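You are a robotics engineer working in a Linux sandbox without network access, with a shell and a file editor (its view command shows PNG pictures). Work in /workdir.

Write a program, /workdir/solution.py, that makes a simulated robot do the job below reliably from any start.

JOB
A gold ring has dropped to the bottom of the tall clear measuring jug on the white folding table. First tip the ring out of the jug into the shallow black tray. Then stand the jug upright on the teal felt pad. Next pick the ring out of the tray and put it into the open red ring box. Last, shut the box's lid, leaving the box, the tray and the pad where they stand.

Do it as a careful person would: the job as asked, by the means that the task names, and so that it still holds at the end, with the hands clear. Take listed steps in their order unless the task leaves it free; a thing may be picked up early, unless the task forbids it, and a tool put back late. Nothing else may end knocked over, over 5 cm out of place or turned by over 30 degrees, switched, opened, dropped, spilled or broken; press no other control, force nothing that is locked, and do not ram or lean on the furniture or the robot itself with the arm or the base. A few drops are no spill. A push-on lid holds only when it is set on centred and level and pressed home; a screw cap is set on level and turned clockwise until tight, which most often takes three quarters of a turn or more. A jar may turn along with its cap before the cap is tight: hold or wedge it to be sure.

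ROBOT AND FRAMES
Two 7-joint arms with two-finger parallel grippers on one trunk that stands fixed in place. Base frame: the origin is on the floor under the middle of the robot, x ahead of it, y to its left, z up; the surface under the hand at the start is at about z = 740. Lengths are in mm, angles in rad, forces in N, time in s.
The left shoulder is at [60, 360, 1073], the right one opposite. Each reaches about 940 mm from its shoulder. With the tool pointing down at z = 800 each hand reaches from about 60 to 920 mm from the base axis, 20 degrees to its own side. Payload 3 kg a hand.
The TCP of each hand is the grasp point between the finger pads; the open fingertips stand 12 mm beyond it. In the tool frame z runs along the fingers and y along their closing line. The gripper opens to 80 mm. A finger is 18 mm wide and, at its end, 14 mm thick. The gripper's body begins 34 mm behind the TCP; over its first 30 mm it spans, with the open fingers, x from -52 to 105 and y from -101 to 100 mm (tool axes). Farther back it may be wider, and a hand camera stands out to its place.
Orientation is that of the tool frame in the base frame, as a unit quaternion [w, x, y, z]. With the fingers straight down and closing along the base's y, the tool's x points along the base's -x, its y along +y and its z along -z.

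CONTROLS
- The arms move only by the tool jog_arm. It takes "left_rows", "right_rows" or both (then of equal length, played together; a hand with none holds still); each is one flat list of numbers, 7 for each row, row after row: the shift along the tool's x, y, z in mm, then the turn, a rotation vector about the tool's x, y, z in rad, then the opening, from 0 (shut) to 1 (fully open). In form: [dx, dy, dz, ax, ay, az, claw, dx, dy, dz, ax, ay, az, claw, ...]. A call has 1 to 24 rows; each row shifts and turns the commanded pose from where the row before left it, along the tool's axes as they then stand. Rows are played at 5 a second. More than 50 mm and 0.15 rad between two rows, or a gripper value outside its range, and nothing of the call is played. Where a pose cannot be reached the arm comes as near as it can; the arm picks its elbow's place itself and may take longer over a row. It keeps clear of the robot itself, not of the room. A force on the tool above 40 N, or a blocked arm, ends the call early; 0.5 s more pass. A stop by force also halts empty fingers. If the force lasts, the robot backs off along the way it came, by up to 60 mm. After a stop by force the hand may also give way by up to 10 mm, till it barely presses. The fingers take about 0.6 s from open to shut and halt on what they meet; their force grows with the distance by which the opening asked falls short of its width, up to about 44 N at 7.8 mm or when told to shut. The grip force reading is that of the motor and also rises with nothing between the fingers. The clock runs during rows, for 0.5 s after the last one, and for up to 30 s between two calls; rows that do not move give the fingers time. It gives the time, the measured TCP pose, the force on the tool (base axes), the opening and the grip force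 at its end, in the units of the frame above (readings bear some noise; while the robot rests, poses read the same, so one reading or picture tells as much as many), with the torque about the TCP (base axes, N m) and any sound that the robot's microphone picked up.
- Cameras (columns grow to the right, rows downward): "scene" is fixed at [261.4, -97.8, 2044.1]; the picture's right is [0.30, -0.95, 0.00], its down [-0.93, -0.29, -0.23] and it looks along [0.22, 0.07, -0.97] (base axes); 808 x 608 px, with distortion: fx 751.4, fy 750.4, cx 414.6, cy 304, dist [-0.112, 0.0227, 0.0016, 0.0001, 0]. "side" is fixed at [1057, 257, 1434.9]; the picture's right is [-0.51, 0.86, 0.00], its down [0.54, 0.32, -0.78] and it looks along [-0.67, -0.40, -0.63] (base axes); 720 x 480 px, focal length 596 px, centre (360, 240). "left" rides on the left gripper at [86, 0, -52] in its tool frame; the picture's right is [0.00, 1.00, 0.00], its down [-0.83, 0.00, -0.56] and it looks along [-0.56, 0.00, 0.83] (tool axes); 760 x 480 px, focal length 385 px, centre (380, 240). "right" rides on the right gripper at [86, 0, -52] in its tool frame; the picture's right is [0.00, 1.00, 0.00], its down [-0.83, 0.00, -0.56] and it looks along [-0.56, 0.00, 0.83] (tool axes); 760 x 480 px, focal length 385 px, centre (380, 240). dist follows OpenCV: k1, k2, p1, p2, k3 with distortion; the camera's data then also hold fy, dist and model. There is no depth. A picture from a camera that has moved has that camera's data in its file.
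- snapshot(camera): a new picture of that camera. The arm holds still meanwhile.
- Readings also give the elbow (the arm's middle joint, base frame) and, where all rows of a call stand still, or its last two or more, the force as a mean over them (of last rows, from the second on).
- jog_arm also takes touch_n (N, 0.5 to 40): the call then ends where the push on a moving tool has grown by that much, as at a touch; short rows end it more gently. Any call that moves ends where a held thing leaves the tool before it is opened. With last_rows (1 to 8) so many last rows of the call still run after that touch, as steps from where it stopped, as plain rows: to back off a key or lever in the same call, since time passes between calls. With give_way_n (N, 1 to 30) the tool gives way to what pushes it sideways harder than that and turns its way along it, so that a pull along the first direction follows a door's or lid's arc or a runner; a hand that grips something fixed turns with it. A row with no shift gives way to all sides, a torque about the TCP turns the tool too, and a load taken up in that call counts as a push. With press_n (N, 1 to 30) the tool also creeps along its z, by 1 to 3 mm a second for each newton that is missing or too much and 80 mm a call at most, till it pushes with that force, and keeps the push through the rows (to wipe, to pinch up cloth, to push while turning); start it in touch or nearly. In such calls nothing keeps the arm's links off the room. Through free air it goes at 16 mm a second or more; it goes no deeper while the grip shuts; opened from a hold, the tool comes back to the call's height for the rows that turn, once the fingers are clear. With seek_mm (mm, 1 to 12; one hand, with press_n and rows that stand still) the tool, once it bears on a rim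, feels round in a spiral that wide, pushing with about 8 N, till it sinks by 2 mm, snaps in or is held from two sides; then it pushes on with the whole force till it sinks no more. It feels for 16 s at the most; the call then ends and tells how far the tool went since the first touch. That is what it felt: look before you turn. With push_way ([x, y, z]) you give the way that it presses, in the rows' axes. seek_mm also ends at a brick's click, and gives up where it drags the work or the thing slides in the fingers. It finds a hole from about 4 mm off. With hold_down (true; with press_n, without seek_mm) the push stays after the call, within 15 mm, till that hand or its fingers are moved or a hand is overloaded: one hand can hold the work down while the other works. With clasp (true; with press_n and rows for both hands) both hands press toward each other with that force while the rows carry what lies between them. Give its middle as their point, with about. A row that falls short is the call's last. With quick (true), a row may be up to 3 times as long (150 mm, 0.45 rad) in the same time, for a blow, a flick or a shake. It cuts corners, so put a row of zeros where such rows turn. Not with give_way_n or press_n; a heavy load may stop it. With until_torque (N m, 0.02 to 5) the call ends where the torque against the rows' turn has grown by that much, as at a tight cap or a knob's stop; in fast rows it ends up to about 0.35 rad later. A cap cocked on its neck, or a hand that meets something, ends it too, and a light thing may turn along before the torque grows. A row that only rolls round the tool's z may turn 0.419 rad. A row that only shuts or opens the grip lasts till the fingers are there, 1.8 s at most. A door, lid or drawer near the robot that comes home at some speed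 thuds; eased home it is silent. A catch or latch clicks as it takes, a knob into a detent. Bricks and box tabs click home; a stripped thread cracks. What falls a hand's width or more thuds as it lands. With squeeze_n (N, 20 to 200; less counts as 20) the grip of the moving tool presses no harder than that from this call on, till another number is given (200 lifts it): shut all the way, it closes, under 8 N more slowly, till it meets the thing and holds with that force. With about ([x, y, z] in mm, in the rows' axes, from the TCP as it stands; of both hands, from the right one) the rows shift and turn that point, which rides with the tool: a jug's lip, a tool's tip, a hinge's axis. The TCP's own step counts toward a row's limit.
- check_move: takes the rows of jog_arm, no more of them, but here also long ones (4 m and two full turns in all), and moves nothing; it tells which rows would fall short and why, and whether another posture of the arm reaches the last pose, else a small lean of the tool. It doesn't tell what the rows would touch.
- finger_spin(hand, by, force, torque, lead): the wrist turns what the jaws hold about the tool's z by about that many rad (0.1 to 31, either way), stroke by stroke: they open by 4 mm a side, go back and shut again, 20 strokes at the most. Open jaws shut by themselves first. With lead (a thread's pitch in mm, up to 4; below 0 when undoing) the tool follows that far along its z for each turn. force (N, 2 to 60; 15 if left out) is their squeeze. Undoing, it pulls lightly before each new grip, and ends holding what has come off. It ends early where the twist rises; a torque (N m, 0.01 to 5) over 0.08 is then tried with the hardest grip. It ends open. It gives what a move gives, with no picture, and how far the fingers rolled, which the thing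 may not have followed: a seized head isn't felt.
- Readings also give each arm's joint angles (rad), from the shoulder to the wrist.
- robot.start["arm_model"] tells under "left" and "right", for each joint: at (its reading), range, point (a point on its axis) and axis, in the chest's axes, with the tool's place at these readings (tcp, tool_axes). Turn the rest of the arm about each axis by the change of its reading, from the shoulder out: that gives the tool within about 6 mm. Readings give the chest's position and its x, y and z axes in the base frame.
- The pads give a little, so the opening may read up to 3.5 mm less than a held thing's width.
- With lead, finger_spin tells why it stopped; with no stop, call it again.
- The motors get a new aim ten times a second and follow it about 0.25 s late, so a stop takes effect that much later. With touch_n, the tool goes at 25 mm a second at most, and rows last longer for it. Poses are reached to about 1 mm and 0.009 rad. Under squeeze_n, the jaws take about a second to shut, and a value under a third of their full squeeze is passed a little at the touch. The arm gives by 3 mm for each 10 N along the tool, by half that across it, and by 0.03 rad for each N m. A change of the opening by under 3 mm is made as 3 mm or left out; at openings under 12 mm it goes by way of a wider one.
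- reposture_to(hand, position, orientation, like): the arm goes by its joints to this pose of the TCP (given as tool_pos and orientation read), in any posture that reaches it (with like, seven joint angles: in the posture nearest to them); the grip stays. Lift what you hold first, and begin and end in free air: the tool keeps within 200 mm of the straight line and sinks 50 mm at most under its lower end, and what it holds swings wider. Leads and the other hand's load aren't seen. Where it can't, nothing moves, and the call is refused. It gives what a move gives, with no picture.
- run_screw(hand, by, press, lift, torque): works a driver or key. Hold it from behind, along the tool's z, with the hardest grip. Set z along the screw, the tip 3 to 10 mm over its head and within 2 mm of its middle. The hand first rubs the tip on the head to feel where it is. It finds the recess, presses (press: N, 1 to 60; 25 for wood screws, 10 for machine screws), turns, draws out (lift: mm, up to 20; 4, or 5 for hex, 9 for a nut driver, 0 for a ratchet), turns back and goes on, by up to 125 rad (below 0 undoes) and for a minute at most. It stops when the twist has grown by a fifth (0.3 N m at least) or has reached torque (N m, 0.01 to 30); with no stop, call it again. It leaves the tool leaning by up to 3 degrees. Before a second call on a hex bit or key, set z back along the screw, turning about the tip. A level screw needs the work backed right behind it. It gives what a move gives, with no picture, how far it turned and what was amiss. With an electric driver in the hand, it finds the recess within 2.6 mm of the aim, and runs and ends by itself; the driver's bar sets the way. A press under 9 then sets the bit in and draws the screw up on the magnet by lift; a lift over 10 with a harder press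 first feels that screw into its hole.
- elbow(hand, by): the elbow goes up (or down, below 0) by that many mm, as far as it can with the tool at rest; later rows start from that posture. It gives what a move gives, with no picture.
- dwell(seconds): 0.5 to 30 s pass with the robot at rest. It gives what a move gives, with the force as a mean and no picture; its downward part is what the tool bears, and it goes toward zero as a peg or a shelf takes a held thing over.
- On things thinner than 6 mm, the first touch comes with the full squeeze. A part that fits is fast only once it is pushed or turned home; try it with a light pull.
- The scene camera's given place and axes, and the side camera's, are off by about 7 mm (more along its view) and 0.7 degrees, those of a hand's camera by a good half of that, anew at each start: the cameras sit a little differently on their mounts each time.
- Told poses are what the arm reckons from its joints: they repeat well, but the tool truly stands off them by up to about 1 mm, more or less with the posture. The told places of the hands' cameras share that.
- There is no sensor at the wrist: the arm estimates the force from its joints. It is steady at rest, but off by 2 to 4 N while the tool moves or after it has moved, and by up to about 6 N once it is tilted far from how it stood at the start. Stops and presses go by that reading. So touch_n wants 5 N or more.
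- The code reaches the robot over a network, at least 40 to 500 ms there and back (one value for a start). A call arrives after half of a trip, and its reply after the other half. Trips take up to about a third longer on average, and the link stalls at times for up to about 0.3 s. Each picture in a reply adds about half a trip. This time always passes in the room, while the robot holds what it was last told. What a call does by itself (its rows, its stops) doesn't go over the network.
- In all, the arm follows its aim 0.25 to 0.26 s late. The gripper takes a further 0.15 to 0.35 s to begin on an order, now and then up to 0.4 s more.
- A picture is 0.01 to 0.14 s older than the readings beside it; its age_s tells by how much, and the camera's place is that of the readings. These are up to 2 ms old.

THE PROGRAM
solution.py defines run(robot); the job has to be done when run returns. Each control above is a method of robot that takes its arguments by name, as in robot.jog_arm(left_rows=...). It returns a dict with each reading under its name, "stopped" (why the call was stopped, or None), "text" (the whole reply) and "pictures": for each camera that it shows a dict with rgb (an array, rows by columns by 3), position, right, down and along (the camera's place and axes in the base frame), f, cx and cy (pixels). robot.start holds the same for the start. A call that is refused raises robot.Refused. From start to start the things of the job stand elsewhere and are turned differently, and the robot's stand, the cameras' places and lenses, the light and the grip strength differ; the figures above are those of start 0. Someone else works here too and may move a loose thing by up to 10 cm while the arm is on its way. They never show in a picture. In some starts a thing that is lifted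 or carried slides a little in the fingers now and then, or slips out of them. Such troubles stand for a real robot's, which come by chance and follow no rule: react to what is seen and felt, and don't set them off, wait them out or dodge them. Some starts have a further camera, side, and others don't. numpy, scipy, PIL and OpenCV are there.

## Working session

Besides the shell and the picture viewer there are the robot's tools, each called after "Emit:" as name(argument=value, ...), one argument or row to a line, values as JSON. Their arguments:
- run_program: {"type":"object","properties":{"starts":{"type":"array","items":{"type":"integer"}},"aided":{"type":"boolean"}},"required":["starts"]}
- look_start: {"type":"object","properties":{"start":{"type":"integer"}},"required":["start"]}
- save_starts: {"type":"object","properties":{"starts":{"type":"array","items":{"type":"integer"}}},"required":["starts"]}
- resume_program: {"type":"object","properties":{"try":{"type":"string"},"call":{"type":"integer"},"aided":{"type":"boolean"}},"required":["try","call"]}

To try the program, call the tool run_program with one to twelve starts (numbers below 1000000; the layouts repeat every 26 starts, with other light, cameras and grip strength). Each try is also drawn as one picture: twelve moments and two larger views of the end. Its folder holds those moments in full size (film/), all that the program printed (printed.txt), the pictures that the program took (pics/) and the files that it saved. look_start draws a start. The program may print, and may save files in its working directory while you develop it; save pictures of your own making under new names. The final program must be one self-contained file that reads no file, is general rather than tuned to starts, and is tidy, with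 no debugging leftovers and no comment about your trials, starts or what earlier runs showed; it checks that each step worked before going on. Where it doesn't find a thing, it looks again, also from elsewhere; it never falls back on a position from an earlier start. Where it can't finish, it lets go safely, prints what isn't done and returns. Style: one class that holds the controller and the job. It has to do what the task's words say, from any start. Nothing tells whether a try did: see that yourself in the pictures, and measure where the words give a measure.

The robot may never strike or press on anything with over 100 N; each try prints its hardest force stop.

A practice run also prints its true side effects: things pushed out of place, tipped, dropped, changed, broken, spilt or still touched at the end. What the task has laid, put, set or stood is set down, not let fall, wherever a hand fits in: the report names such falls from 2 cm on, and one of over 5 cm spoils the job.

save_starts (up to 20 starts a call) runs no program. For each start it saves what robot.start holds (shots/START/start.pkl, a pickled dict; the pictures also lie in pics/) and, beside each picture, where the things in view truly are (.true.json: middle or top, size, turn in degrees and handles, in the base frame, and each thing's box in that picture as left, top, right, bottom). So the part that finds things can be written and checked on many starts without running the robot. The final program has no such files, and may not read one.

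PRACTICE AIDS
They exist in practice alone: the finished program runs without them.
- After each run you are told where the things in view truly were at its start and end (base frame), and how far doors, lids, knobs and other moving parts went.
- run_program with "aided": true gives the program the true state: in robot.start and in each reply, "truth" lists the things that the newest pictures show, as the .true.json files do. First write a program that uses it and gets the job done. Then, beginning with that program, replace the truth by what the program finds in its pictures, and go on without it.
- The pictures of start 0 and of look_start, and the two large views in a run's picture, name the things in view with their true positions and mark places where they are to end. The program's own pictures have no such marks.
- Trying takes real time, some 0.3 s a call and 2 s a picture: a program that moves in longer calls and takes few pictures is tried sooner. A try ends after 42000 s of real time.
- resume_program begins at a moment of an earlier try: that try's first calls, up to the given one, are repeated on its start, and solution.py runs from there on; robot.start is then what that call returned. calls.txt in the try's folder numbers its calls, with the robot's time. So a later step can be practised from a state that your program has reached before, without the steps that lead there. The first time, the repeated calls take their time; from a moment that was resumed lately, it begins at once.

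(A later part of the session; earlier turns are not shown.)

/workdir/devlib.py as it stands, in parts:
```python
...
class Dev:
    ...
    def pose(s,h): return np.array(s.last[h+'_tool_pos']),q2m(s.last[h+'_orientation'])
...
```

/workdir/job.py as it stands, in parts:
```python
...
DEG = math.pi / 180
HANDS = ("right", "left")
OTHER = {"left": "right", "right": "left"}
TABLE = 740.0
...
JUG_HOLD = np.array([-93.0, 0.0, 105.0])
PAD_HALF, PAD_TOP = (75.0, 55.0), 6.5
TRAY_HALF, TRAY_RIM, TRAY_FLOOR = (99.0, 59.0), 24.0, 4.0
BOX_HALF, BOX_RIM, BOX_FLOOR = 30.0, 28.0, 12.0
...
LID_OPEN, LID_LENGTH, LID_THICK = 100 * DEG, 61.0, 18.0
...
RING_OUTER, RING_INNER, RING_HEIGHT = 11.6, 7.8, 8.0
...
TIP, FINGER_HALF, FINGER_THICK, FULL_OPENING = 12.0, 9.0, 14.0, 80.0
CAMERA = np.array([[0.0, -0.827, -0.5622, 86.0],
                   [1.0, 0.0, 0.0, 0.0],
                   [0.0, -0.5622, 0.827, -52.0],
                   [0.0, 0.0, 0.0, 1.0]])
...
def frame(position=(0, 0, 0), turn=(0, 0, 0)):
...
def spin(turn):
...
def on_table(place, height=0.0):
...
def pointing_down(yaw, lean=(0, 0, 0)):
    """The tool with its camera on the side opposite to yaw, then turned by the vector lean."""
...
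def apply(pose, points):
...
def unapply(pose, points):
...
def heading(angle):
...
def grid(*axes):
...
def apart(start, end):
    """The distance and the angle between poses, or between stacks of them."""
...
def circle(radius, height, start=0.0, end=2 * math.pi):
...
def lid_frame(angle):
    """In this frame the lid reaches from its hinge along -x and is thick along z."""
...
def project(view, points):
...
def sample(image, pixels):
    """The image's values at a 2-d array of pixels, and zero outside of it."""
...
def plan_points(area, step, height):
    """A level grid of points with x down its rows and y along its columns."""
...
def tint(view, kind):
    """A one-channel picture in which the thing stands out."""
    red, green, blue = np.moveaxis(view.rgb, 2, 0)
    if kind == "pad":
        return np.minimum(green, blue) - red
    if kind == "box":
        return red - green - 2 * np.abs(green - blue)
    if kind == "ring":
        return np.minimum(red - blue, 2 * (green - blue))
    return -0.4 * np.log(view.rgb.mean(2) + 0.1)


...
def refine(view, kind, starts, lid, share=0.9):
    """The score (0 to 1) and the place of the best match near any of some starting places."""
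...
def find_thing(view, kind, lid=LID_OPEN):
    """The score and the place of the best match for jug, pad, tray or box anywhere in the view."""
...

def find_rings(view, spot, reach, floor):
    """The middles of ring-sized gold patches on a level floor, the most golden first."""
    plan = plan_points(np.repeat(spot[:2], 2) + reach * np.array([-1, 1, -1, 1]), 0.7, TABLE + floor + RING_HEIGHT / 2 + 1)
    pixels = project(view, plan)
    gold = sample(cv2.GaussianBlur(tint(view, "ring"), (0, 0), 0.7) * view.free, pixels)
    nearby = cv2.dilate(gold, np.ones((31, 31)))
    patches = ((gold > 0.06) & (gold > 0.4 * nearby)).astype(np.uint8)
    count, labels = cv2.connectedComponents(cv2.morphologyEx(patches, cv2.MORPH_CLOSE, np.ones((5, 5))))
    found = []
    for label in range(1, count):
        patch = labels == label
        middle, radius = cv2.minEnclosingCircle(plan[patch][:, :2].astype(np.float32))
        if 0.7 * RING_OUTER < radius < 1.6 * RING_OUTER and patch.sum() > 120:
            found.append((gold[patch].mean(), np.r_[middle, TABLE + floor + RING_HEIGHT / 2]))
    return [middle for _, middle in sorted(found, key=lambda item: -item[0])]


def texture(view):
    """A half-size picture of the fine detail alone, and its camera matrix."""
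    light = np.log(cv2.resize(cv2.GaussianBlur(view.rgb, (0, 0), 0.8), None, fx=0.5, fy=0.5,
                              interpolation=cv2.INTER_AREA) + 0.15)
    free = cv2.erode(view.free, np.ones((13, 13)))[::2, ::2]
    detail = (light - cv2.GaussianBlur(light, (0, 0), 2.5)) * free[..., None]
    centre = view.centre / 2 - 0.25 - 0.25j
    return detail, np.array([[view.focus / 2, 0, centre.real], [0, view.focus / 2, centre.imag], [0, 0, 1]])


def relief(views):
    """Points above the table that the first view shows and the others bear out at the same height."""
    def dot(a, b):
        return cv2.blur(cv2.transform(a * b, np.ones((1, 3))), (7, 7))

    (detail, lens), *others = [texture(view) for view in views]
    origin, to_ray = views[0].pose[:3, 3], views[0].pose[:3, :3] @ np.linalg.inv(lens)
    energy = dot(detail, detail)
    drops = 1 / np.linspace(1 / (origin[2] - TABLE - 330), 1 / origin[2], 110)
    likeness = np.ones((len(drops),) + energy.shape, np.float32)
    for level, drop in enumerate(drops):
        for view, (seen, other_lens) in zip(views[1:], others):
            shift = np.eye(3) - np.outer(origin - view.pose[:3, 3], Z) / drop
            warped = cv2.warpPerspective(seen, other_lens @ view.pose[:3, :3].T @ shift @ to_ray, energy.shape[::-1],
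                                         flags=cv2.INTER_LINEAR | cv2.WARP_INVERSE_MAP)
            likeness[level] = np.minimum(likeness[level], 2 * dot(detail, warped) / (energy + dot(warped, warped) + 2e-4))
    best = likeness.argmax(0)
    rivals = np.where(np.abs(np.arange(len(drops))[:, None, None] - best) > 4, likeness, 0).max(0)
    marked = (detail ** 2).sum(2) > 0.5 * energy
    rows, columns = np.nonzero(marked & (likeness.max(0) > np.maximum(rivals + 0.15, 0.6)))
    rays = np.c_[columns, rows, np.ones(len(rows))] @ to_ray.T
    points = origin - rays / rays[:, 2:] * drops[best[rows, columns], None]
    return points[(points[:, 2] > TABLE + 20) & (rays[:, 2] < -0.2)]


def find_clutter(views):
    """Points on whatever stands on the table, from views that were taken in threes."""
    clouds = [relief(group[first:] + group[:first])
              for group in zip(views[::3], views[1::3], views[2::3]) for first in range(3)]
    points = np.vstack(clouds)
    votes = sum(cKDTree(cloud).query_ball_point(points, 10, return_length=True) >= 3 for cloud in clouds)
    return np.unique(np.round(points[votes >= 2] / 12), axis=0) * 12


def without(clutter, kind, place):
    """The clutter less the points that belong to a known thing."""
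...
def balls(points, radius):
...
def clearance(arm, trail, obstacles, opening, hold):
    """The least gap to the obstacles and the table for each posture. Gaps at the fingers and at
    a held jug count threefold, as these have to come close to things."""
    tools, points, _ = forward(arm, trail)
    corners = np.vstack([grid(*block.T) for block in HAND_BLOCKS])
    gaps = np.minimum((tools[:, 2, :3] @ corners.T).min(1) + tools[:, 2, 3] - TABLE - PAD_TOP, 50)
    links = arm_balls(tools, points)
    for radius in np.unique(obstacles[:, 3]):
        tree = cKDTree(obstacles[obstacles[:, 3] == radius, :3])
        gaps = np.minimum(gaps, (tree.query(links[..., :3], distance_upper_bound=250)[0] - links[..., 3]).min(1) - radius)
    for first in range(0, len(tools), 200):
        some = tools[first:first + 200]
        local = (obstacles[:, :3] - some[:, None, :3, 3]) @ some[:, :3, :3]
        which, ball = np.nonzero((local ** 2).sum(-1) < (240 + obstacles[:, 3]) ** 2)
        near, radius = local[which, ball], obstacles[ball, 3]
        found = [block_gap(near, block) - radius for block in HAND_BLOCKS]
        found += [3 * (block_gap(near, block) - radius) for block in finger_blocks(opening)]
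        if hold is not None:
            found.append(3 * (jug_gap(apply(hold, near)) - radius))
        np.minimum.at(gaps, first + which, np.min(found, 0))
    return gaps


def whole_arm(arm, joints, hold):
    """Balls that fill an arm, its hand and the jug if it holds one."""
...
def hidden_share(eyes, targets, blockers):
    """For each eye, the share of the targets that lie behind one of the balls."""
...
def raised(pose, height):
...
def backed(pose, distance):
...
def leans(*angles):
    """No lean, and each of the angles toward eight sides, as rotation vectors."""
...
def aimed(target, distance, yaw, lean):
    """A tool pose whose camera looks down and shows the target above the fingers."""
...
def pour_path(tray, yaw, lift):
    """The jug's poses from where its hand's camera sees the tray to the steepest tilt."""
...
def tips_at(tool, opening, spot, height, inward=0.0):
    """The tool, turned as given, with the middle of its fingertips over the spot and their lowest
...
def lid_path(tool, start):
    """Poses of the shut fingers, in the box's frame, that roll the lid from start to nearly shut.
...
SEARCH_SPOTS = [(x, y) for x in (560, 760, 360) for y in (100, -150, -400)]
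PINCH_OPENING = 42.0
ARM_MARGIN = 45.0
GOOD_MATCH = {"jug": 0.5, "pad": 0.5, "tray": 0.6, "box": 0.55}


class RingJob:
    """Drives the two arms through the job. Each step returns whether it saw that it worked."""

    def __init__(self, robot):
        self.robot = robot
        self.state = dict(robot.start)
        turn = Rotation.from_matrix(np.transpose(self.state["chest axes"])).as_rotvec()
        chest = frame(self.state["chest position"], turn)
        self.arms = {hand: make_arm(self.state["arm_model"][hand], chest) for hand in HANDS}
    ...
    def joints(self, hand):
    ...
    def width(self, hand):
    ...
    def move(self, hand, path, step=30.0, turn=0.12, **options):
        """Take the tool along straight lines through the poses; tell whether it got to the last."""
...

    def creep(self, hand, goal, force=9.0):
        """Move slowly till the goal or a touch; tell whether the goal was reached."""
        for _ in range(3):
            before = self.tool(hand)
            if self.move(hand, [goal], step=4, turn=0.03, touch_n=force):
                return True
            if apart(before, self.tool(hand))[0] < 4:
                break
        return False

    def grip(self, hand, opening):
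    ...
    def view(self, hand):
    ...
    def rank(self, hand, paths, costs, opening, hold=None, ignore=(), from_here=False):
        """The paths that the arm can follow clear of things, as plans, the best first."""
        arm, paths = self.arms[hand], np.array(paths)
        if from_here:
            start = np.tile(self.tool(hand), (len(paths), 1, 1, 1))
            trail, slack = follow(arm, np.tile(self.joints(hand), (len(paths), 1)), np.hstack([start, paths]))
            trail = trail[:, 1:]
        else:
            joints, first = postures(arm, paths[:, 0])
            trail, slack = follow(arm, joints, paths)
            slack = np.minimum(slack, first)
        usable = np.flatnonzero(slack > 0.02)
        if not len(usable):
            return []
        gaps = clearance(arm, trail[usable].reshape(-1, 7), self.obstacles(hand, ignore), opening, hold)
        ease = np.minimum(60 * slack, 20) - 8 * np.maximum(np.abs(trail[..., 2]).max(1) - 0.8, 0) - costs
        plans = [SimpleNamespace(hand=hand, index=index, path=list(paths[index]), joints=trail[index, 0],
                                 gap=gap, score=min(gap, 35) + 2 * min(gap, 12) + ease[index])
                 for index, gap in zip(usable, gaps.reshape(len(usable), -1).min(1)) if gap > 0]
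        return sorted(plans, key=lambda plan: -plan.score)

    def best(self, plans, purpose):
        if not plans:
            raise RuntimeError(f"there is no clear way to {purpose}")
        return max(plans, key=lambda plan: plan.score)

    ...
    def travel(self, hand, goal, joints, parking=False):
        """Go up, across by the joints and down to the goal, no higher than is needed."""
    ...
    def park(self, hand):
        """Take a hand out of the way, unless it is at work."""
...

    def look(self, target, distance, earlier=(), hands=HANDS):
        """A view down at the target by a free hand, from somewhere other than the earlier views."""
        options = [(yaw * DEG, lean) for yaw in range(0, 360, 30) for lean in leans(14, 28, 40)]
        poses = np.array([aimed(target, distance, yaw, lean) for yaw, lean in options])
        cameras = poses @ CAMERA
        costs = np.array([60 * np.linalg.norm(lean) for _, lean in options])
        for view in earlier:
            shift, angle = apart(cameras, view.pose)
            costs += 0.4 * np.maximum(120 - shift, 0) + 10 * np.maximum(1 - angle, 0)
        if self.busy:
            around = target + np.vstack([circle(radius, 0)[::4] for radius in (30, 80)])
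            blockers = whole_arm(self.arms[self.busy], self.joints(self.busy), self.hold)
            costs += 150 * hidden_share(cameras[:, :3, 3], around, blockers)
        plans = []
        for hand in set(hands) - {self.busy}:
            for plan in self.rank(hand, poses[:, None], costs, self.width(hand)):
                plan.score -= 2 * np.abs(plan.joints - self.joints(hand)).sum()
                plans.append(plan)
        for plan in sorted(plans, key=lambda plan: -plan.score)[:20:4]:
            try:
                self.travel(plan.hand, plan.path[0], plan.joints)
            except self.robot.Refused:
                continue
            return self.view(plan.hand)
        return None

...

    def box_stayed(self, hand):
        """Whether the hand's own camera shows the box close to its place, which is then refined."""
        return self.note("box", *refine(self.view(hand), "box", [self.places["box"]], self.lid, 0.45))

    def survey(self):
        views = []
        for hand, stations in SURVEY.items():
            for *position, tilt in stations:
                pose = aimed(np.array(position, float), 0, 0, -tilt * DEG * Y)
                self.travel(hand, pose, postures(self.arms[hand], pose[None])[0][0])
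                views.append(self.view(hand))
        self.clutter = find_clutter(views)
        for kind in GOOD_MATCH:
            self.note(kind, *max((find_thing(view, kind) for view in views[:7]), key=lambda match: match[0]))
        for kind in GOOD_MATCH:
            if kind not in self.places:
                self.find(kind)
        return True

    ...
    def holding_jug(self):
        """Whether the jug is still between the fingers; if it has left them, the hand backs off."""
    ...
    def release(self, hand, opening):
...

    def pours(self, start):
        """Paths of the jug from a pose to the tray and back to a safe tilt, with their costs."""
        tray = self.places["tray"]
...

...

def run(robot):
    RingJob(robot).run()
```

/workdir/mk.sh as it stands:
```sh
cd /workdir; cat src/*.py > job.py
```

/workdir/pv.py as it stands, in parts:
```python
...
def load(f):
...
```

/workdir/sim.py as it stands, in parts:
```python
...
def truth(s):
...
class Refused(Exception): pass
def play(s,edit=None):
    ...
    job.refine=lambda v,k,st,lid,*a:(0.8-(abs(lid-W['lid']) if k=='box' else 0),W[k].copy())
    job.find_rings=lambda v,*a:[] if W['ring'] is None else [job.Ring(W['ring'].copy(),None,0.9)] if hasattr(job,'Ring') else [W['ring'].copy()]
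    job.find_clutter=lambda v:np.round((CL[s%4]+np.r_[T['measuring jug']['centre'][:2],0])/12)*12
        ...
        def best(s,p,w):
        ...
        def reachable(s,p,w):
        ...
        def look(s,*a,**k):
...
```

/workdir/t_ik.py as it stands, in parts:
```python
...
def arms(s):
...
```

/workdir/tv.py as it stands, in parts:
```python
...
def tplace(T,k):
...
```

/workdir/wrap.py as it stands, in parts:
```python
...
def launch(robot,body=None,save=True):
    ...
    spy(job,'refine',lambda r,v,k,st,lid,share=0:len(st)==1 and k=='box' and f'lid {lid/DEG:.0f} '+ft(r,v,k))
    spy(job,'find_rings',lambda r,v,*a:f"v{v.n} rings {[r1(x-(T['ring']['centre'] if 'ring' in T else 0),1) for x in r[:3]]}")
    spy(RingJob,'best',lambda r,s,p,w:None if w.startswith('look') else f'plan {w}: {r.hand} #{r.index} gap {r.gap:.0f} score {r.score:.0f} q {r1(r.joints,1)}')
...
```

View /workdir/v/a.png

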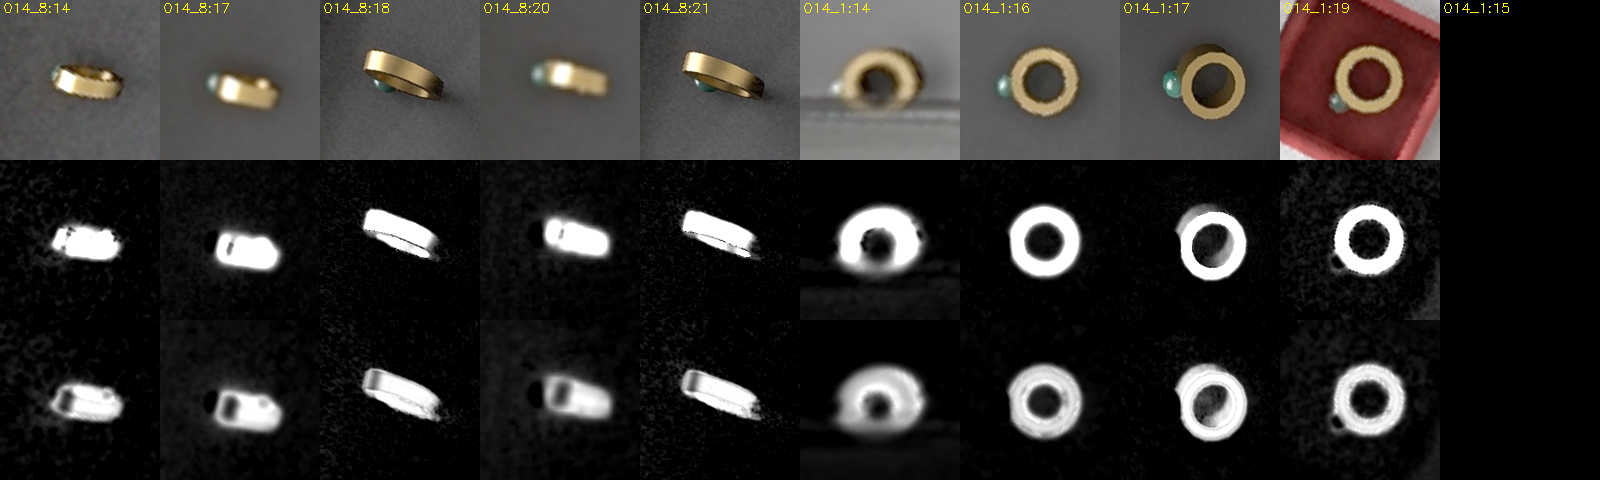

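```bash
cd /workdir && python3 - <<'E'
p='src/b_vision.py'; s=open(p).read()
s=s.replace("""        return np.minimum(red - blue, 2 * (green - blue))
""","""        return np.minimum(red - blue, 2 * (green - blue)) / (red + 0.08)
""")
open(p,'w').write(s)
p='src/c_vision2.py'; s=open(p).read()
a=s.index('def find_rings'); b=s.index('def texture')
s=s[:a]+'''def fit_ring(view, gold, spot, floor):
    """The ring, flat or on its edge, whose shape best matches the gold near a spot on a floor."""
    step, size = 0.5, 40
    centre = np.r_[spot[:2], TABLE + floor + RING_HEIGHT]
    plan = plan_points(np.repeat(spot[:2], 2) + 32 * np.array([-1, 1, -1, 1]), step, centre[2])
    seen = sample(gold, project(view, plan))
    radius, angle, height = grid(np.linspace(RING_INNER, RING_OUTER, 9), np.arange(0, 360, 2) * DEG,
                                 np.linspace(-0.5, 0.5, 9) * RING_HEIGHT).T
    body = radius[:, None] * heading(angle) + height[:, None] * Z
    eye, rings = view.pose[:3, 3], []
    for axis in [Z, *heading(np.arange(0, 180, 12) * DEG)]:
        flat = axis[2] == 1
        middle = np.r_[spot[:2], TABLE + floor + (RING_HEIGHT / 2 if flat else RING_OUTER)]
        rays = apply(frame(middle, np.cross(Z, axis) * math.pi / 2), body) - eye
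        shadow = eye + rays * (centre[2] - eye[2]) / rays[:, 2:]
        cells = np.clip(np.round((shadow - centre)[:, :2] / step).astype(int) + size, 0, 2 * size)
        shape = np.zeros((2 * size + 1,) * 2, np.float32)
        np.maximum.at(shape, tuple(cells.T), np.where(rays[:, 2] > rays[:, 2].max() - 1 - 99 * (not flat), 1, 0.6))
        shape = cv2.GaussianBlur(cv2.morphologyEx(shape, cv2.MORPH_CLOSE, np.ones((3, 3))), (0, 0), 1.5)
        scores = cv2.matchTemplate(seen, shape, cv2.TM_CCOEFF_NORMED)
        row, column = np.unravel_index(scores.argmax(), scores.shape)
        shift = (plan[row + size, column + size] - centre) * (middle[2] - eye[2]) / (centre[2] - eye[2])
        rings.append(SimpleNamespace(score=scores.max(), middle=middle + shift, axis=axis, flat=flat, floor=floor))
    return max(rings, key=lambda ring: ring.score)


def find_rings(view, spot, reach, floor):
    """The rings that the view shows on a level floor around a spot, the best match first."""
    plan = plan_points(np.repeat(spot[:2], 2) + reach * np.array([-1, 1, -1, 1]), 1.0, TABLE + floor + RING_HEIGHT)
    gold = np.clip(cv2.GaussianBlur(tint(view, "ring"), (0, 0), 0.6) * view.free, 0, 0.4)
    patches = (sample(gold, project(view, plan)) > 0.22).astype(np.uint8)
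    _, _, sizes, middles = cv2.connectedComponentsWithStats(cv2.morphologyEx(patches, cv2.MORPH_CLOSE, np.ones((5, 5))))
    rings = [fit_ring(view, gold, plan[round(row), round(column)], floor)
             for (*_, width, height, area), (column, row) in zip(sizes[1:], middles[1:])
             if area > 60 and 13 < max(width, height) < 42]
    return sorted((ring for ring in rings if ring.score > GOOD_MATCH["ring"]), key=lambda ring: -ring.score)


'''+s[b:]
s=s.replace("return points[(points[:, 2] > TABLE + 20) & (rays[:, 2] < -0.2)]","return points[(points[:, 2] > TABLE + 45) & (rays[:, 2] < -0.2)]")
s=s.replace("""    return np.unique(np.round(points[votes >= 2] / 12), axis=0) * 12
""","""    points = np.unique(np.round(points[votes >= 2] / 12), axis=0) * 12
    return points[cKDTree(points).query_ball_point(points, 40, return_length=True) >= 5]
""")
open(p,'w').write(s)
p='src/d_arm.py'; s=open(p).read()
s=s.replace("tools[:, 2, 3] - TABLE - PAD_TOP, 50)","tools[:, 2, 3] - TABLE - 25, 50)")
open(p,'w').write(s)
p='src/f_job.py'; s=open(p).read()
s=s.replace('''GOOD_MATCH = {"jug": 0.5, "pad": 0.5, "tray": 0.6, "box": 0.55}''','''THINGS = ("jug", "pad", "tray", "box")
GOOD_MATCH = {"jug": 0.5, "pad": 0.5, "tray": 0.6, "box": 0.55, "ring": 0.3}''').replace("for kind in GOOD_MATCH","for kind in THINGS")
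open(p,'w').write(s)
E
sh mk.sh; cat > tr2.py <<'E'
import sys,glob,pv,tv,time
from job import *
for a in sys.argv[1:]:
  for f in sorted(glob.glob(f'runs/{a}/v*.pkl')):
    if int(f[-6:-4])<11: continue
    v=pv.load(f); R=v.truth['ring']; c=np.array(R['centre']); t=time.time()
    inbox=np.linalg.norm(c[:2]-v.truth['ring box']['centre'][:2])<30
    rs=find_rings(v,c,200,12 if inbox else 4)
    if rs: print(f[5:-4],c[2],R['tilt'],'|',*[f'{r.score:.2f} {"F" if r.flat else "U%.0f"%(math.atan2(r.axis[1],r.axis[0])/DEG)} {(r.middle-c).round(1).tolist()};' for r in rs[:3]],f'{time.time()-t:.1f}s')
E
python3 tr2.py '014_*'
```

```text
014_start1/v11 748.0 0 | 0.96 F [2.5, 0.0, 0.0]; 0.0s
014_start1/v12 804.0 45 | 0.94 U132 [45.0, -6.0, -48.4]; 0.0s
014_start1/v14 747.0 175 | 0.91 U120 [-2.0, 7.5, 8.6]; 0.0s
014_start1/v16 747.0 175 | 0.91 F [0.5, 2.0, 1.0]; 0.55 U36 [-100.1, -150.5, 8.6]; 0.1s
014_start1/v17 747.0 175 | 0.92 F [-1.4, 3.0, 1.0]; 0.0s
014_start1/v18 843.0 166 | 0.79 U60 [14.6, -58.5, -79.4]; 0.0s
014_start1/v19 755.0 175 | 0.96 F [-0.5, 3.5, 1.0]; 0.83 U60 [-21.5, -61.0, 8.6]; 0.68 U12 [175.1, 56.0, 8.6]; 0.1s
014_start1/v20 755.0 175 | 0.99 U60 [38.1, -70.5, 8.6]; 0.94 F [-2.0, 3.0, 1.0]; 0.1s
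014_start1/v21 755.0 175 | 0.75 U72 [16.5, 28.0, 8.6]; 0.72 U12 [176.1, 57.0, 8.6]; 0.1s
014_start1/v22 755.0 175 | 0.71 U24 [87.2, -91.7, 8.6]; 0.62 U72 [14.2, 29.0, 8.6]; 0.1s
014_start1/v23 755.0 175 | 0.75 U72 [16.0, 28.0, 8.6]; 0.71 U12 [175.1, 57.0, 8.6]; 0.1s
014_start1/v24 755.0 175 | 0.71 U24 [86.2, -91.1, 8.6]; 0.62 U72 [13.7, 29.0, 8.6]; 0.1s
014_start1/v25 755.0 175 | 0.75 U72 [15.5, 28.0, 8.6]; 0.72 U12 [174.6, 57.0, 8.6]; 0.1s
014_start8/v11 748.0 0 | 0.96 F [2.5, 0.0, 0.0]; 0.0s
014_start8/v12 748.0 0 | 0.96 F [4.0, 1.0, 0.0]; 0.0s
014_start8/v14 753.0 90 | 0.94 U168 [0.0, 3.0, 2.6]; 0.43 U12 [-115.0, -59.6, 2.6]; 0.1s
014_start8/v15 753.0 90 | 0.41 U24 [-122.6, 146.5, 2.6]; 0.0s
014_start8/v16 753.0 90 | 0.94 U168 [1.0, 7.0, 2.6]; 0.0s
014_start8/v17 753.0 90 | 0.92 U168 [3.0, 3.0, 2.6]; 0.38 U120 [-185.5, -189.5, 2.6]; 0.1s
014_start8/v18 753.0 90 | 0.90 U156 [-0.1, 2.9, 2.6]; 0.0s
014_start8/v19 753.0 90 | 0.90 U168 [3.0, 2.0, 2.6]; 0.48 U108 [-201.5, -196.0, 2.6]; 0.38 U120 [-171.5, -176.5, 2.6]; 0.1s
014_start8/v20 753.0 90 | 0.89 U156 [-1.0, 5.5, 2.6]; 0.0s
014_start8/v21 753.0 90 | 0.90 U156 [-0.1, 3.4, 2.6]; 0.0s
014_start8/v22 753.0 90 | 0.91 U168 [3.0, 2.0, 2.6]; 0.38 U120 [-173.5, -176.0, 2.6]; 0.1s
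014_start8/v23 753.0 90 | 0.90 U156 [-1.5, 5.0, 2.6]; 0.0s
014_start8/v24 753.0 90 | 0.91 U156 [-0.1, 3.4, 2.6]; 0.0s
```

```bash
cd /workdir && python3 - <<'E'
p='src/f_job.py'; s=open(p).read()
s=s.replace('"ring": 0.3}','"ring": 0.75}')
s=s.replace("PINCH_OPENING = 42.0\n","")

# looking
a=s.index('    def look(self'); b=s.index('    def box_stayed')
s=s[:a]+'''    def look(self, target, distance, earlier=()):
        """A view down at the target by a free hand, from somewhere other than the earlier views."""
        options = list(itertools.product((0, 130) if self.busy else (0,), range(0, 360, 30), leans(14, 28, 40)))
        poses = np.array([aimed(target, distance + extra, yaw * DEG, lean) for extra, yaw, lean in options])
        cameras = poses @ CAMERA
        costs = np.array([60 * np.linalg.norm(lean) + 0.15 * extra for extra, _, lean in options])
        for view in earlier:
            shift, angle = apart(cameras, view.pose)
            costs += 0.4 * np.maximum(120 - shift, 0) + 10 * np.maximum(1 - angle, 0)
        if self.busy:
            around = target + np.vstack([circle(radius, 0)[::4] for radius in (30, 80)])
            blockers = whole_arm(self.arms[self.busy], self.joints(self.busy), self.hold)
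            costs += 150 * hidden_share(cameras[:, :3, 3], around, blockers)
        plans = [plan for hand in HANDS if hand != self.busy
                 for plan in self.rank(hand, poses[:, None], costs, self.width(hand))]
        plans.sort(key=lambda plan: 2 * np.abs(plan.joints - self.joints(plan.hand)).sum() - plan.score)
        for plan in plans[:20:4]:
            try:
                self.travel(plan.hand, plan.path[0], plan.joints)
            except self.robot.Refused:
                continue
            return self.view(plan.hand)
        return None

    def note(self, kind, score, place):
        """Keep a thing's place if the match is good, or fair and where the thing was seen before."""
        again = kind in self.places and np.linalg.norm((place - self.places[kind]) * (1, 1, 60)) < 7
        if score < GOOD_MATCH[kind] * (0.7 if again else 1):
            return False
        self.places[kind] = place
        self.clutter = without(self.clutter, kind, place)
        return True

    def find(self, kind, earlier=()):
        """Look for a thing where it was last seen, then from other sides and all over the table."""
        height, distance = {"jug": (90, 340), "box": (40, 300)}.get(kind, (0, 380))
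        spots = ([self.places[kind][:2]] * 3 if kind in self.places else []) + SEARCH_SPOTS
        views, followed = list(earlier), False
        while spots:
            view = self.look(np.r_[spots.pop(0), TABLE + height], distance + 70 * bool(views), views[-2:])
            if view:
                views.append(view)
                score, place = find_thing(view, kind, self.lid)
                if self.note(kind, score, place):
                    return view
                followed = not followed and score > 0.6 * GOOD_MATCH[kind]
                if followed:
                    spots.insert(0, place[:2])
        raise Stuck(f"the {kind} can't be found")

    def stayed(self, kind, tolerance):
        """Whether the other hand's camera finds the thing where the busy hand is heading."""
        before = self.places[kind]
        self.find(kind)
        self.park(OTHER[self.busy])
        turned = math.sin(self.places[kind][2] - before[2])
        return np.linalg.norm((self.places[kind] - before)[:2]) < tolerance and abs(turned) < 0.15

'''+s[b:]
s=s.replace("raise RuntimeError(","raise Stuck(")
s=s.replace('''class RingJob:''','''Stuck = RuntimeError


class RingJob:''')

a=s.index('    def pours(self'); b=s.index('def run(robot)')
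s=s[:a]+'''    def pours(self, start, hold):
        """Paths of the tool that take the jug from a pose to the tray and back to a safe tilt."""
        tray = self.places["tray"]
        paths, costs = [], []
        for yaw, lift in itertools.product(np.arange(0, 360, 15) * DEG, (45, 125)):
            pour = pour_path(tray, yaw, lift)
            paths.append([raised(start, max(TABLE + lift - start[2, 3], 0)), *pour, pour[1], pour[0]] @ hold)
            costs.append(12 * math.sin(yaw - tray[2]) ** 2 + 0.1 * lift + 5 * apart(start, pour[0])[1])
        return np.array(paths), np.array(costs)

    def set_downs(self, start, hold):
        """Paths of the tool that take the jug from a pose to its stand on the pad, and leave it."""
        pad = self.places["pad"]
        paths, costs = [], []
        for yaw, lift in itertools.product(np.arange(0, 360, 15) * DEG, (45, 125)):
            stand = on_table((pad[0], pad[1], yaw), PAD_TOP)
            paths.append([raised(start @ hold, max(TABLE + lift - start[2, 3], 0)), raised(stand @ hold, lift),
                          stand @ hold, backed(stand @ hold, 70)])
            costs.append(0.1 * lift + 5 * apart(start, stand)[1])
        return np.array(paths), np.array(costs)

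    def take_jug(self, errands):
        """Take the jug by its handle, with a hand and a hold that suit the errand."""
        jug = on_table(self.places["jug"])
        plans = []
        for hand, side, lean in itertools.product(HANDS, (0, math.pi), (45, 30, 58)):
            hold = frame(JUG_HOLD) @ pointing_down(side, -lean * DEG * Y)
            paths, costs = errands(jug, hold)
            approach = np.tile([backed(jug @ hold, 70), jug @ hold], (len(paths), 1, 1, 1))
            for plan in self.rank(hand, np.hstack([approach, paths]), costs + 0.4 * abs(lean - 45),
                                  HANDLE_WIDTH, hold, ignore=["jug"])[:1]:
                plan.hold = hold
                plans.append(plan)
        plan = self.best(plans, "take the jug")
        self.grip(plan.hand, 66)
        self.travel(plan.hand, plan.path[0], plan.joints)
        self.busy = plan.hand
        if not self.stayed("jug", 12):
            self.busy = None
            return False
        if self.creep(plan.hand, on_table(self.places["jug"]) @ plan.hold):
            if abs(self.grip(plan.hand, 0) - HANDLE_WIDTH) < 4:
                self.hold = plan.hold
                return True
        self.release(plan.hand, 66)
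        self.find("jug")
        return False

    def carry(self, errands, purpose):
        """The best path of the tool for the held jug, from where it is now."""
        paths, costs = errands(self.tool(self.busy) @ np.linalg.inv(self.hold), self.hold)
        plans = self.rank(self.busy, paths, costs, HANDLE_WIDTH, self.hold, from_here=True)
        return self.reachable(plans, purpose).path

    def empty_jug(self):
        if not self.holding_jug() and not self.take_jug(self.pours):
            return False
        hand, path = self.busy, self.carry(self.pours, "tip the jug over the tray")
        if not (self.move(hand, path[:2], step=22, turn=0.08) and self.holding_jug() and self.stayed("tray", 10)):
            return False
        if self.move(hand, path[2:4], step=14, turn=0.08):
            self.move(hand, path[4:7], step=5, turn=0.03, touch_n=14)
        self.move(hand, path[7:], step=22, turn=0.1)
        found = self.ring_in("tray")
        self.park(OTHER[hand])
        return found

    def stand_jug(self):
        if not self.holding_jug() and not self.take_jug(self.set_downs):
            return False
        hand, path = self.busy, self.carry(self.set_downs, "bring the jug to the pad")
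        if not (self.move(hand, path[:2], step=22, turn=0.08) and self.holding_jug() and self.stayed("pad", 6)):
            return False
        self.move(hand, [raised(path[2], 20)], step=15)
        self.creep(hand, raised(path[2], -8), force=5)
        stand = path[2] @ np.linalg.inv(self.hold)
        self.places["jug"] = np.r_[stand[:2, 3], math.atan2(stand[1, 0], stand[0, 0])]
        self.release(hand, 60)
        self.note("pad", *find_thing(self.find("jug"), "pad"))
        return np.linalg.norm((self.places["jug"] - self.places["pad"])[:2]) < 15

    # ------------------------------------------------------------------------------------ ring

    def rings(self, view, spot, reach, floor):
        """The rings in a view, less the box's gold clasp and a ring that is still in the held jug."""
        decoys = [balls(apply(on_table(self.places["box"]) @ lid_frame(self.lid), [3 * Z - 64 * X]), 12)]
        if self.hold is not None:
            decoys.append(balls(apply(self.tool(self.busy) @ np.linalg.inv(self.hold), [30 * X + 15 * Z]), 35))
        return [ring for ring in find_rings(view, spot, reach, floor)
                if not hidden_share(view.pose[None, :3, 3], ring.middle[None], np.vstack(decoys))[0]]

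    def ring_in(self, kind):
        """Whether one of three looks shows the ring in the tray, or in the box; it is then noted."""
        half, floor = (TRAY_HALF, TRAY_FLOOR) if kind == "tray" else ((BOX_HALF - 6,) * 2, BOX_FLOOR)
        views = []
        for _ in range(3):
            views.append(self.find(kind, views))
            for ring in self.rings(views[-1], self.places[kind], 1.3 * half[0] + 15, floor):
                if (np.abs(unapply(on_table(self.places[kind]), ring.middle)[:2]) < half).all():
                    self.ring = ring
                    return True
        return False

    def picks(self, hand):
        """Plans to pinch the ring where it lies, clear of the tray's walls."""
        ring, tray = self.ring, on_table(self.places["tray"])
        local = unapply(tray, ring.middle)[:2]
        spot = ring.middle - tray[:3, :2] @ (np.sign(local) * np.clip(np.abs(local) - TRAY_HALF + 19, 0, 2))
        plans = []
        for opening in (42, 32):
            paths, costs = [], []
            for yaw, lean in itertools.product(range(0, 360, 10), (0, -15, 15, -28, 28)):
                tool = pointing_down(self.places["tray"][2] + yaw * DEG) @ spin(lean * DEG * Y)
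                pinch = tips_at(tool, opening, spot, ring.floor + 2.5, 0.45)
                paths.append([raised(pinch, 55), raised(pinch, 15), pinch])
                costs.append(abs(lean) + 2 * (42 - opening) + 200 * (tool[:3, 1] @ ring.axis) ** 2)
            plans += self.rank(hand, paths, costs, opening)
        return sorted(plans, key=lambda plan: -plan.score)

    def deposits(self, hand, width):
        """Plans to bring the pinched ring to the box's mouth, clear of the lid."""
        box = self.places["box"]
        paths, costs = [], []
        for yaw, lean in itertools.product(range(0, 360, 15), leans(10, 20, 30, 40)):
            tool = spin(box[2] * Z) @ pointing_down(yaw * DEG, lean)
            mouth = tips_at(tool, width, apply(on_table(box), -3 * X), BOX_RIM + 1)
            paths.append([frame(-20 * heading(box[2])) @ backed(mouth, 70), backed(mouth, 25), mouth])
            costs.append(5 * (apply(mouth, TIP * Z)[2] - TABLE - BOX_RIM) + 10 * np.linalg.norm(lean))
        return self.rank(hand, paths, costs, width + 5, ignore=["box"])

    def topple_ring(self):
        """Tip the ring from its edge onto its face with the shut fingers, away from the tray's walls."""
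        ring, paths, costs = self.ring, [], []
        middle = on_table(self.places["tray"])[:3, 3]
        for way, yaw, lean, height in itertools.product((ring.axis, -ring.axis), (0, math.pi), leans(20), (14, 21)):
            tool = pointing_down(math.atan2(way[1], way[0]) + yaw, lean)
            start, end = (tips_at(tool, 0, ring.middle + shift * way, ring.floor + height) for shift in (-22, 5))
            paths.append([raised(start, 50), start, end, raised(end, 50)])
            costs.append(height + 60 * np.linalg.norm(lean) + 0.5 * np.linalg.norm(end[:2, 3] - middle[:2]))
        plan = self.best([plan for hand in HANDS for plan in self.rank(hand, paths, costs, 0)], "lay the ring flat")
        self.grip(plan.hand, 0)
        self.travel(plan.hand, plan.path[0], plan.joints)
        shift = self.ring_shift(plan.hand)
        if shift is not None:
            above, start, end, away = shift @ plan.path
            if self.move(plan.hand, [raised(start, 15)], step=12) and self.creep(plan.hand, start, force=7):
                self.move(plan.hand, [end], step=4)
            self.move(plan.hand, [away], step=12)

    def ring_shift(self, hand):
        """The small shift from the ring's noted place to where the hand over it sees it, if it does."""
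        for ring in self.rings(self.view(hand), self.ring.middle, 30, self.ring.floor):
            if np.linalg.norm(ring.middle - self.ring.middle) < 9 and ring.flat == self.ring.flat:
                return frame(ring.middle - self.ring.middle)
        return None

    def take_ring(self):
        """Pinch the ring with a hand that also reaches the box."""
        if not self.ring_in("tray"):
            return False
        if not self.ring.flat:
            self.topple_ring()
            if not self.ring_in("tray"):
                return False
        plans = []
        for hand in HANDS:
            for pick, deposit in zip(self.picks(hand)[:1], self.deposits(hand, 2 * RING_OUTER)):
                pick.score += deposit.score
                plans.append(pick)
        plan = self.best(plans, "pick up the ring")
        hand = plan.hand
        self.grip(hand, plan.opening)
        self.travel(hand, plan.path[0], plan.joints)
        shift = self.ring_shift(hand)
        if shift is None:
            return False
        above, close, pinch = shift @ plan.path
        self.move(hand, [raised(close, 10)], step=12)
        if self.creep(hand, pinch, force=7):
            self.grip(hand, 0)
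        self.move(hand, [above], step=12)
        self.busy = hand
        return self.holding_ring()

    def holding_ring(self):
        if self.busy and not (self.asked[self.busy] == 0 and self.width(self.busy) > 3):
            self.busy = None
        return self.busy is not None

    def box_ring(self):
        if not self.holding_ring() and not self.take_ring():
            return False
        hand, planned = self.busy, on_table(self.places["box"])
        plan = self.best(self.deposits(hand, self.width(hand)), "bring the ring to the box")
        self.travel(hand, plan.path[0], plan.joints)
        if not self.holding_ring():
            return False
        if not self.box_stayed(hand):
            self.find("box")
            return False
        above, close, mouth = on_table(self.places["box"]) @ np.linalg.inv(planned) @ plan.path
        self.move(hand, [close], step=12)
        self.creep(hand, mouth, force=7)
        if apart(self.tool(hand), mouth)[0] < 8:
            self.grip(hand, self.width(hand) + 5)
        self.move(hand, [close, above], step=12)
        return not self.holding_ring() and self.ring_in("box")

    # ------------------------------------------------------------------------------------- lid

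    def shut_lid(self):
        box = on_table(self.places["box"])
        rolls, paths, costs = [], [], []
        for yaw, lean in itertools.product(range(0, 360, 15), leans(10, 20, 30)):
            tool = pointing_down(yaw * DEG, lean)
            press = raised(tips_at(tool, 0, -8 * X, BOX_RIM + LID_THICK, 0.8), -TABLE)
            roll = lid_path(tool, self.lid) if self.lid > 15 * DEG else [raised(press, 15)]
            if roll:
                rolls.append((roll, press))
                paths.append(box @ np.array([raised(roll[0], 40), roll[0], roll[len(roll) // 2], roll[-1], press]))
                costs.append(15 * math.cos(yaw * DEG) ** 2 + 30 * np.linalg.norm(lean) + 20 * max(tool[0, 2], 0))
        plan = self.best([plan for hand in HANDS for plan in self.rank(hand, paths, costs, 0, ignore=["box", "lid"])],
                         "shut the lid")
        hand, (roll, press) = plan.hand, rolls[plan.index]
        self.grip(hand, 0)
        self.travel(hand, plan.path[0], plan.joints)
        if not self.box_stayed(hand):
            self.find("box")
            return False
        box = on_table(self.places["box"])
        self.move(hand, [box @ raised(roll[0], 10)], step=10)
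        self.move(hand, [box @ pose for pose in roll], step=6)
        self.move(hand, [box @ raised(roll[-1], 10), box @ raised(press, 14)], step=10)
        for force in (9, 22):
            self.creep(hand, box @ raised(press, -12), force, step=1.5)
            home = abs(self.tool(hand)[2, 3] - (box @ press)[2, 3]) < 3.5
            if home:
                break
        self.move(hand, [box @ raised(press, 70)], step=20)
        self.grip(hand, FULL_OPENING)
        return self.lid_angle() == 0 and home

    def lid_angle(self):
        """Look at the box and note how far its lid stands open."""
        view = self.look(np.r_[self.places["box"][:2], TABLE + 40], 260)
        matches = [(*refine(view, "box", [self.places["box"]], angle * DEG), angle * DEG)
                   for angle in (0, 25, 45, 65, 85, 100)]
        score, place, self.lid = max(matches, key=lambda match: match[0])
        self.note("box", score, place)
        return self.lid

    def run(self):
        steps = [(self.survey, "find the things"),
                 (self.empty_jug, "tip the ring into the tray"),
                 (self.stand_jug, "stand the jug on the pad"),
                 (self.box_ring, "put the ring into the box"),
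                 (self.shut_lid, "shut the lid")]
        for step, name in steps:
            if not any(step() for _ in range(3)):
                print("Not done:", name)
                return
        for hand in HANDS:
            self.park(hand)


'''+s[b:]
s=s.replace('''    def creep(self, hand, goal, force=9.0):''','''    def creep(self, hand, goal, force=9.0, step=4.0):''').replace("[goal], step=4, turn=0.03","[goal], step, turn=0.03")
s=s.replace("joints=trail[index, 0],\n                                 gap=gap,","joints=trail[index, 0],\n                                 opening=opening, gap=gap,")
open(p,'w').write(s)
p='sim.py'; s=open(p).read()
s=s.replace("[job.Ring(W['ring'].copy(),None,0.9)] if hasattr(job,'Ring') else [W['ring'].copy()]","[SimpleNamespace(middle=W['ring'].copy(),flat=True,axis=Z,score=.9,floor=W['ring'][2]-744)]")
open(p,'w').write(s)
p='wrap.py'; s=open(p).read()
s=s.replace("""{[r1(x-(T['ring']['centre'] if 'ring' in T else 0),1) for x in r[:3]]}""","""{[(round(float(x.score),2),'F' if x.flat else 'U',r1(x.middle-(T['ring']['centre'] if 'ring' in T else 0),1)) for x in r[:3]]}""")
open(p,'w').write(s)
E
sh mk.sh
python3 - <<'E'
import sys; sys.path.insert(0,'/workdir')
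import pv,tv,pickle
from job import *
out=[]
for r in ['015_start42','015_start45','015_start40','015_start43']:
    vs=[pv.load(f'runs/{r}/v{n:02d}.pkl') for n in range(2,11)]
    c=find_clutter(vs); T=vs[-1].truth
    for k in tv.KN: c=without(c,k,tv.tplace(T,k))
    j=np.r_[T['measuring jug']['centre'][:2],0]; out.append(c-j)
pickle.dump(out,open('clutter.pkl','wb'))
E
cat > simall.sh <<'E'
(OMP_NUM_THREADS=1 python3 sim.py $(seq 0 12) > v/s1.txt 2>&1 & OMP_NUM_THREADS=1 python3 sim.py $(seq 13 25) > v/s2.txt 2>&1; wait); cat v/s1.txt v/s2.txt | cut -c1-250
E
sh simall.sh
```

```text
0 take:l39 tip:39 bring:45 pick:r27 bring:r21 shut:r26 13s
1 take:r37 tip:37 bring:50 pick:r27 bring:r9 shut:r50 11s
2 take:r39 tip:46 bring:50 pick:r27 bring:r2 shut:r32 14s
3 take:r27 tip:37 bring:44 pick:l28 bring:l9 shut:r35 14s
4 take:r38 tip:38 bring:45 pick:r27 bring:r31 shut:r32 11s
5 take:r39 tip:42 bring:45 pick:r27 bring:r21 shut:r25 14s
6 take:r35 tip:35 bring:45 pick:l26 bring:l21 shut:l37 11s
7 take:r39 tip:49 bring:45 pick:r27 bring:r31 shut:l33 14s
8 take:r39 tip:48 bring:45 pick:l28 bring:l17 shut:l16 9s
9 take:r27 tip:30 bring:41 pick:r27 bring:r9 shut:r29 12s
10 take:r32 tip:44 bring:45 pick:l28 bring:l10 shut:l34 11s
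11 take:r40 tip:40 bring:47 pick:r27 bring:r7 shut:r18 12s
12 take:r36 tip:47 bring:50 pick:r27 bring:r9 shut:r43 10s
13 take:r39 tip:50 bring:45 pick:r27 bring:r31 shut:l42 9s
14 take:r39 tip:47 bring:45 pick:r27 bring:r6 shut:l25 9s
15 take:r31 tip:42 bring:45 pick:l28 bring:l13 shut:l43 10s
16 take:r39 tip:42 bring:45 RuntimeError('there is no clear way to pick up the ring') 7s
17 take:r29 tip:30 bring:45 pick:r27 bring:r17 shut:r27 14s
18 take:l40 tip:40 short[ 151. -241. 1130.] short[ 151. -241. 1130.] bring:50 pick:r27 bring:r31 shut:l34 15s
19 take:r37 tip:39 bring:38 pick:r27 bring:r9 shut:r30 11s
20 take:r35 tip:48 bring:50 pick:l11 short[ 583. -302.  761.] short[ 583. -302.  761.] short[ 583. -302.  816.] bring:l10 shut:l32 9s
21 take:r39 tip:42 bring:43 pick:r27 bring:r17 shut:l33 10s
22 take:r39 tip:40 bring:45 pick:r27 bring:r31 shut:l31 15s
23 take:r39 tip:46 bring:45 pick:l28 bring:l31 shut:l44 8s
24 take:r39 tip:39 bring:45 pick:r27 bring:r12 shut:r50 13s
25 take:r39 tip:40 bring:44 pick:l28 bring:l31 shut:r27 13s
```

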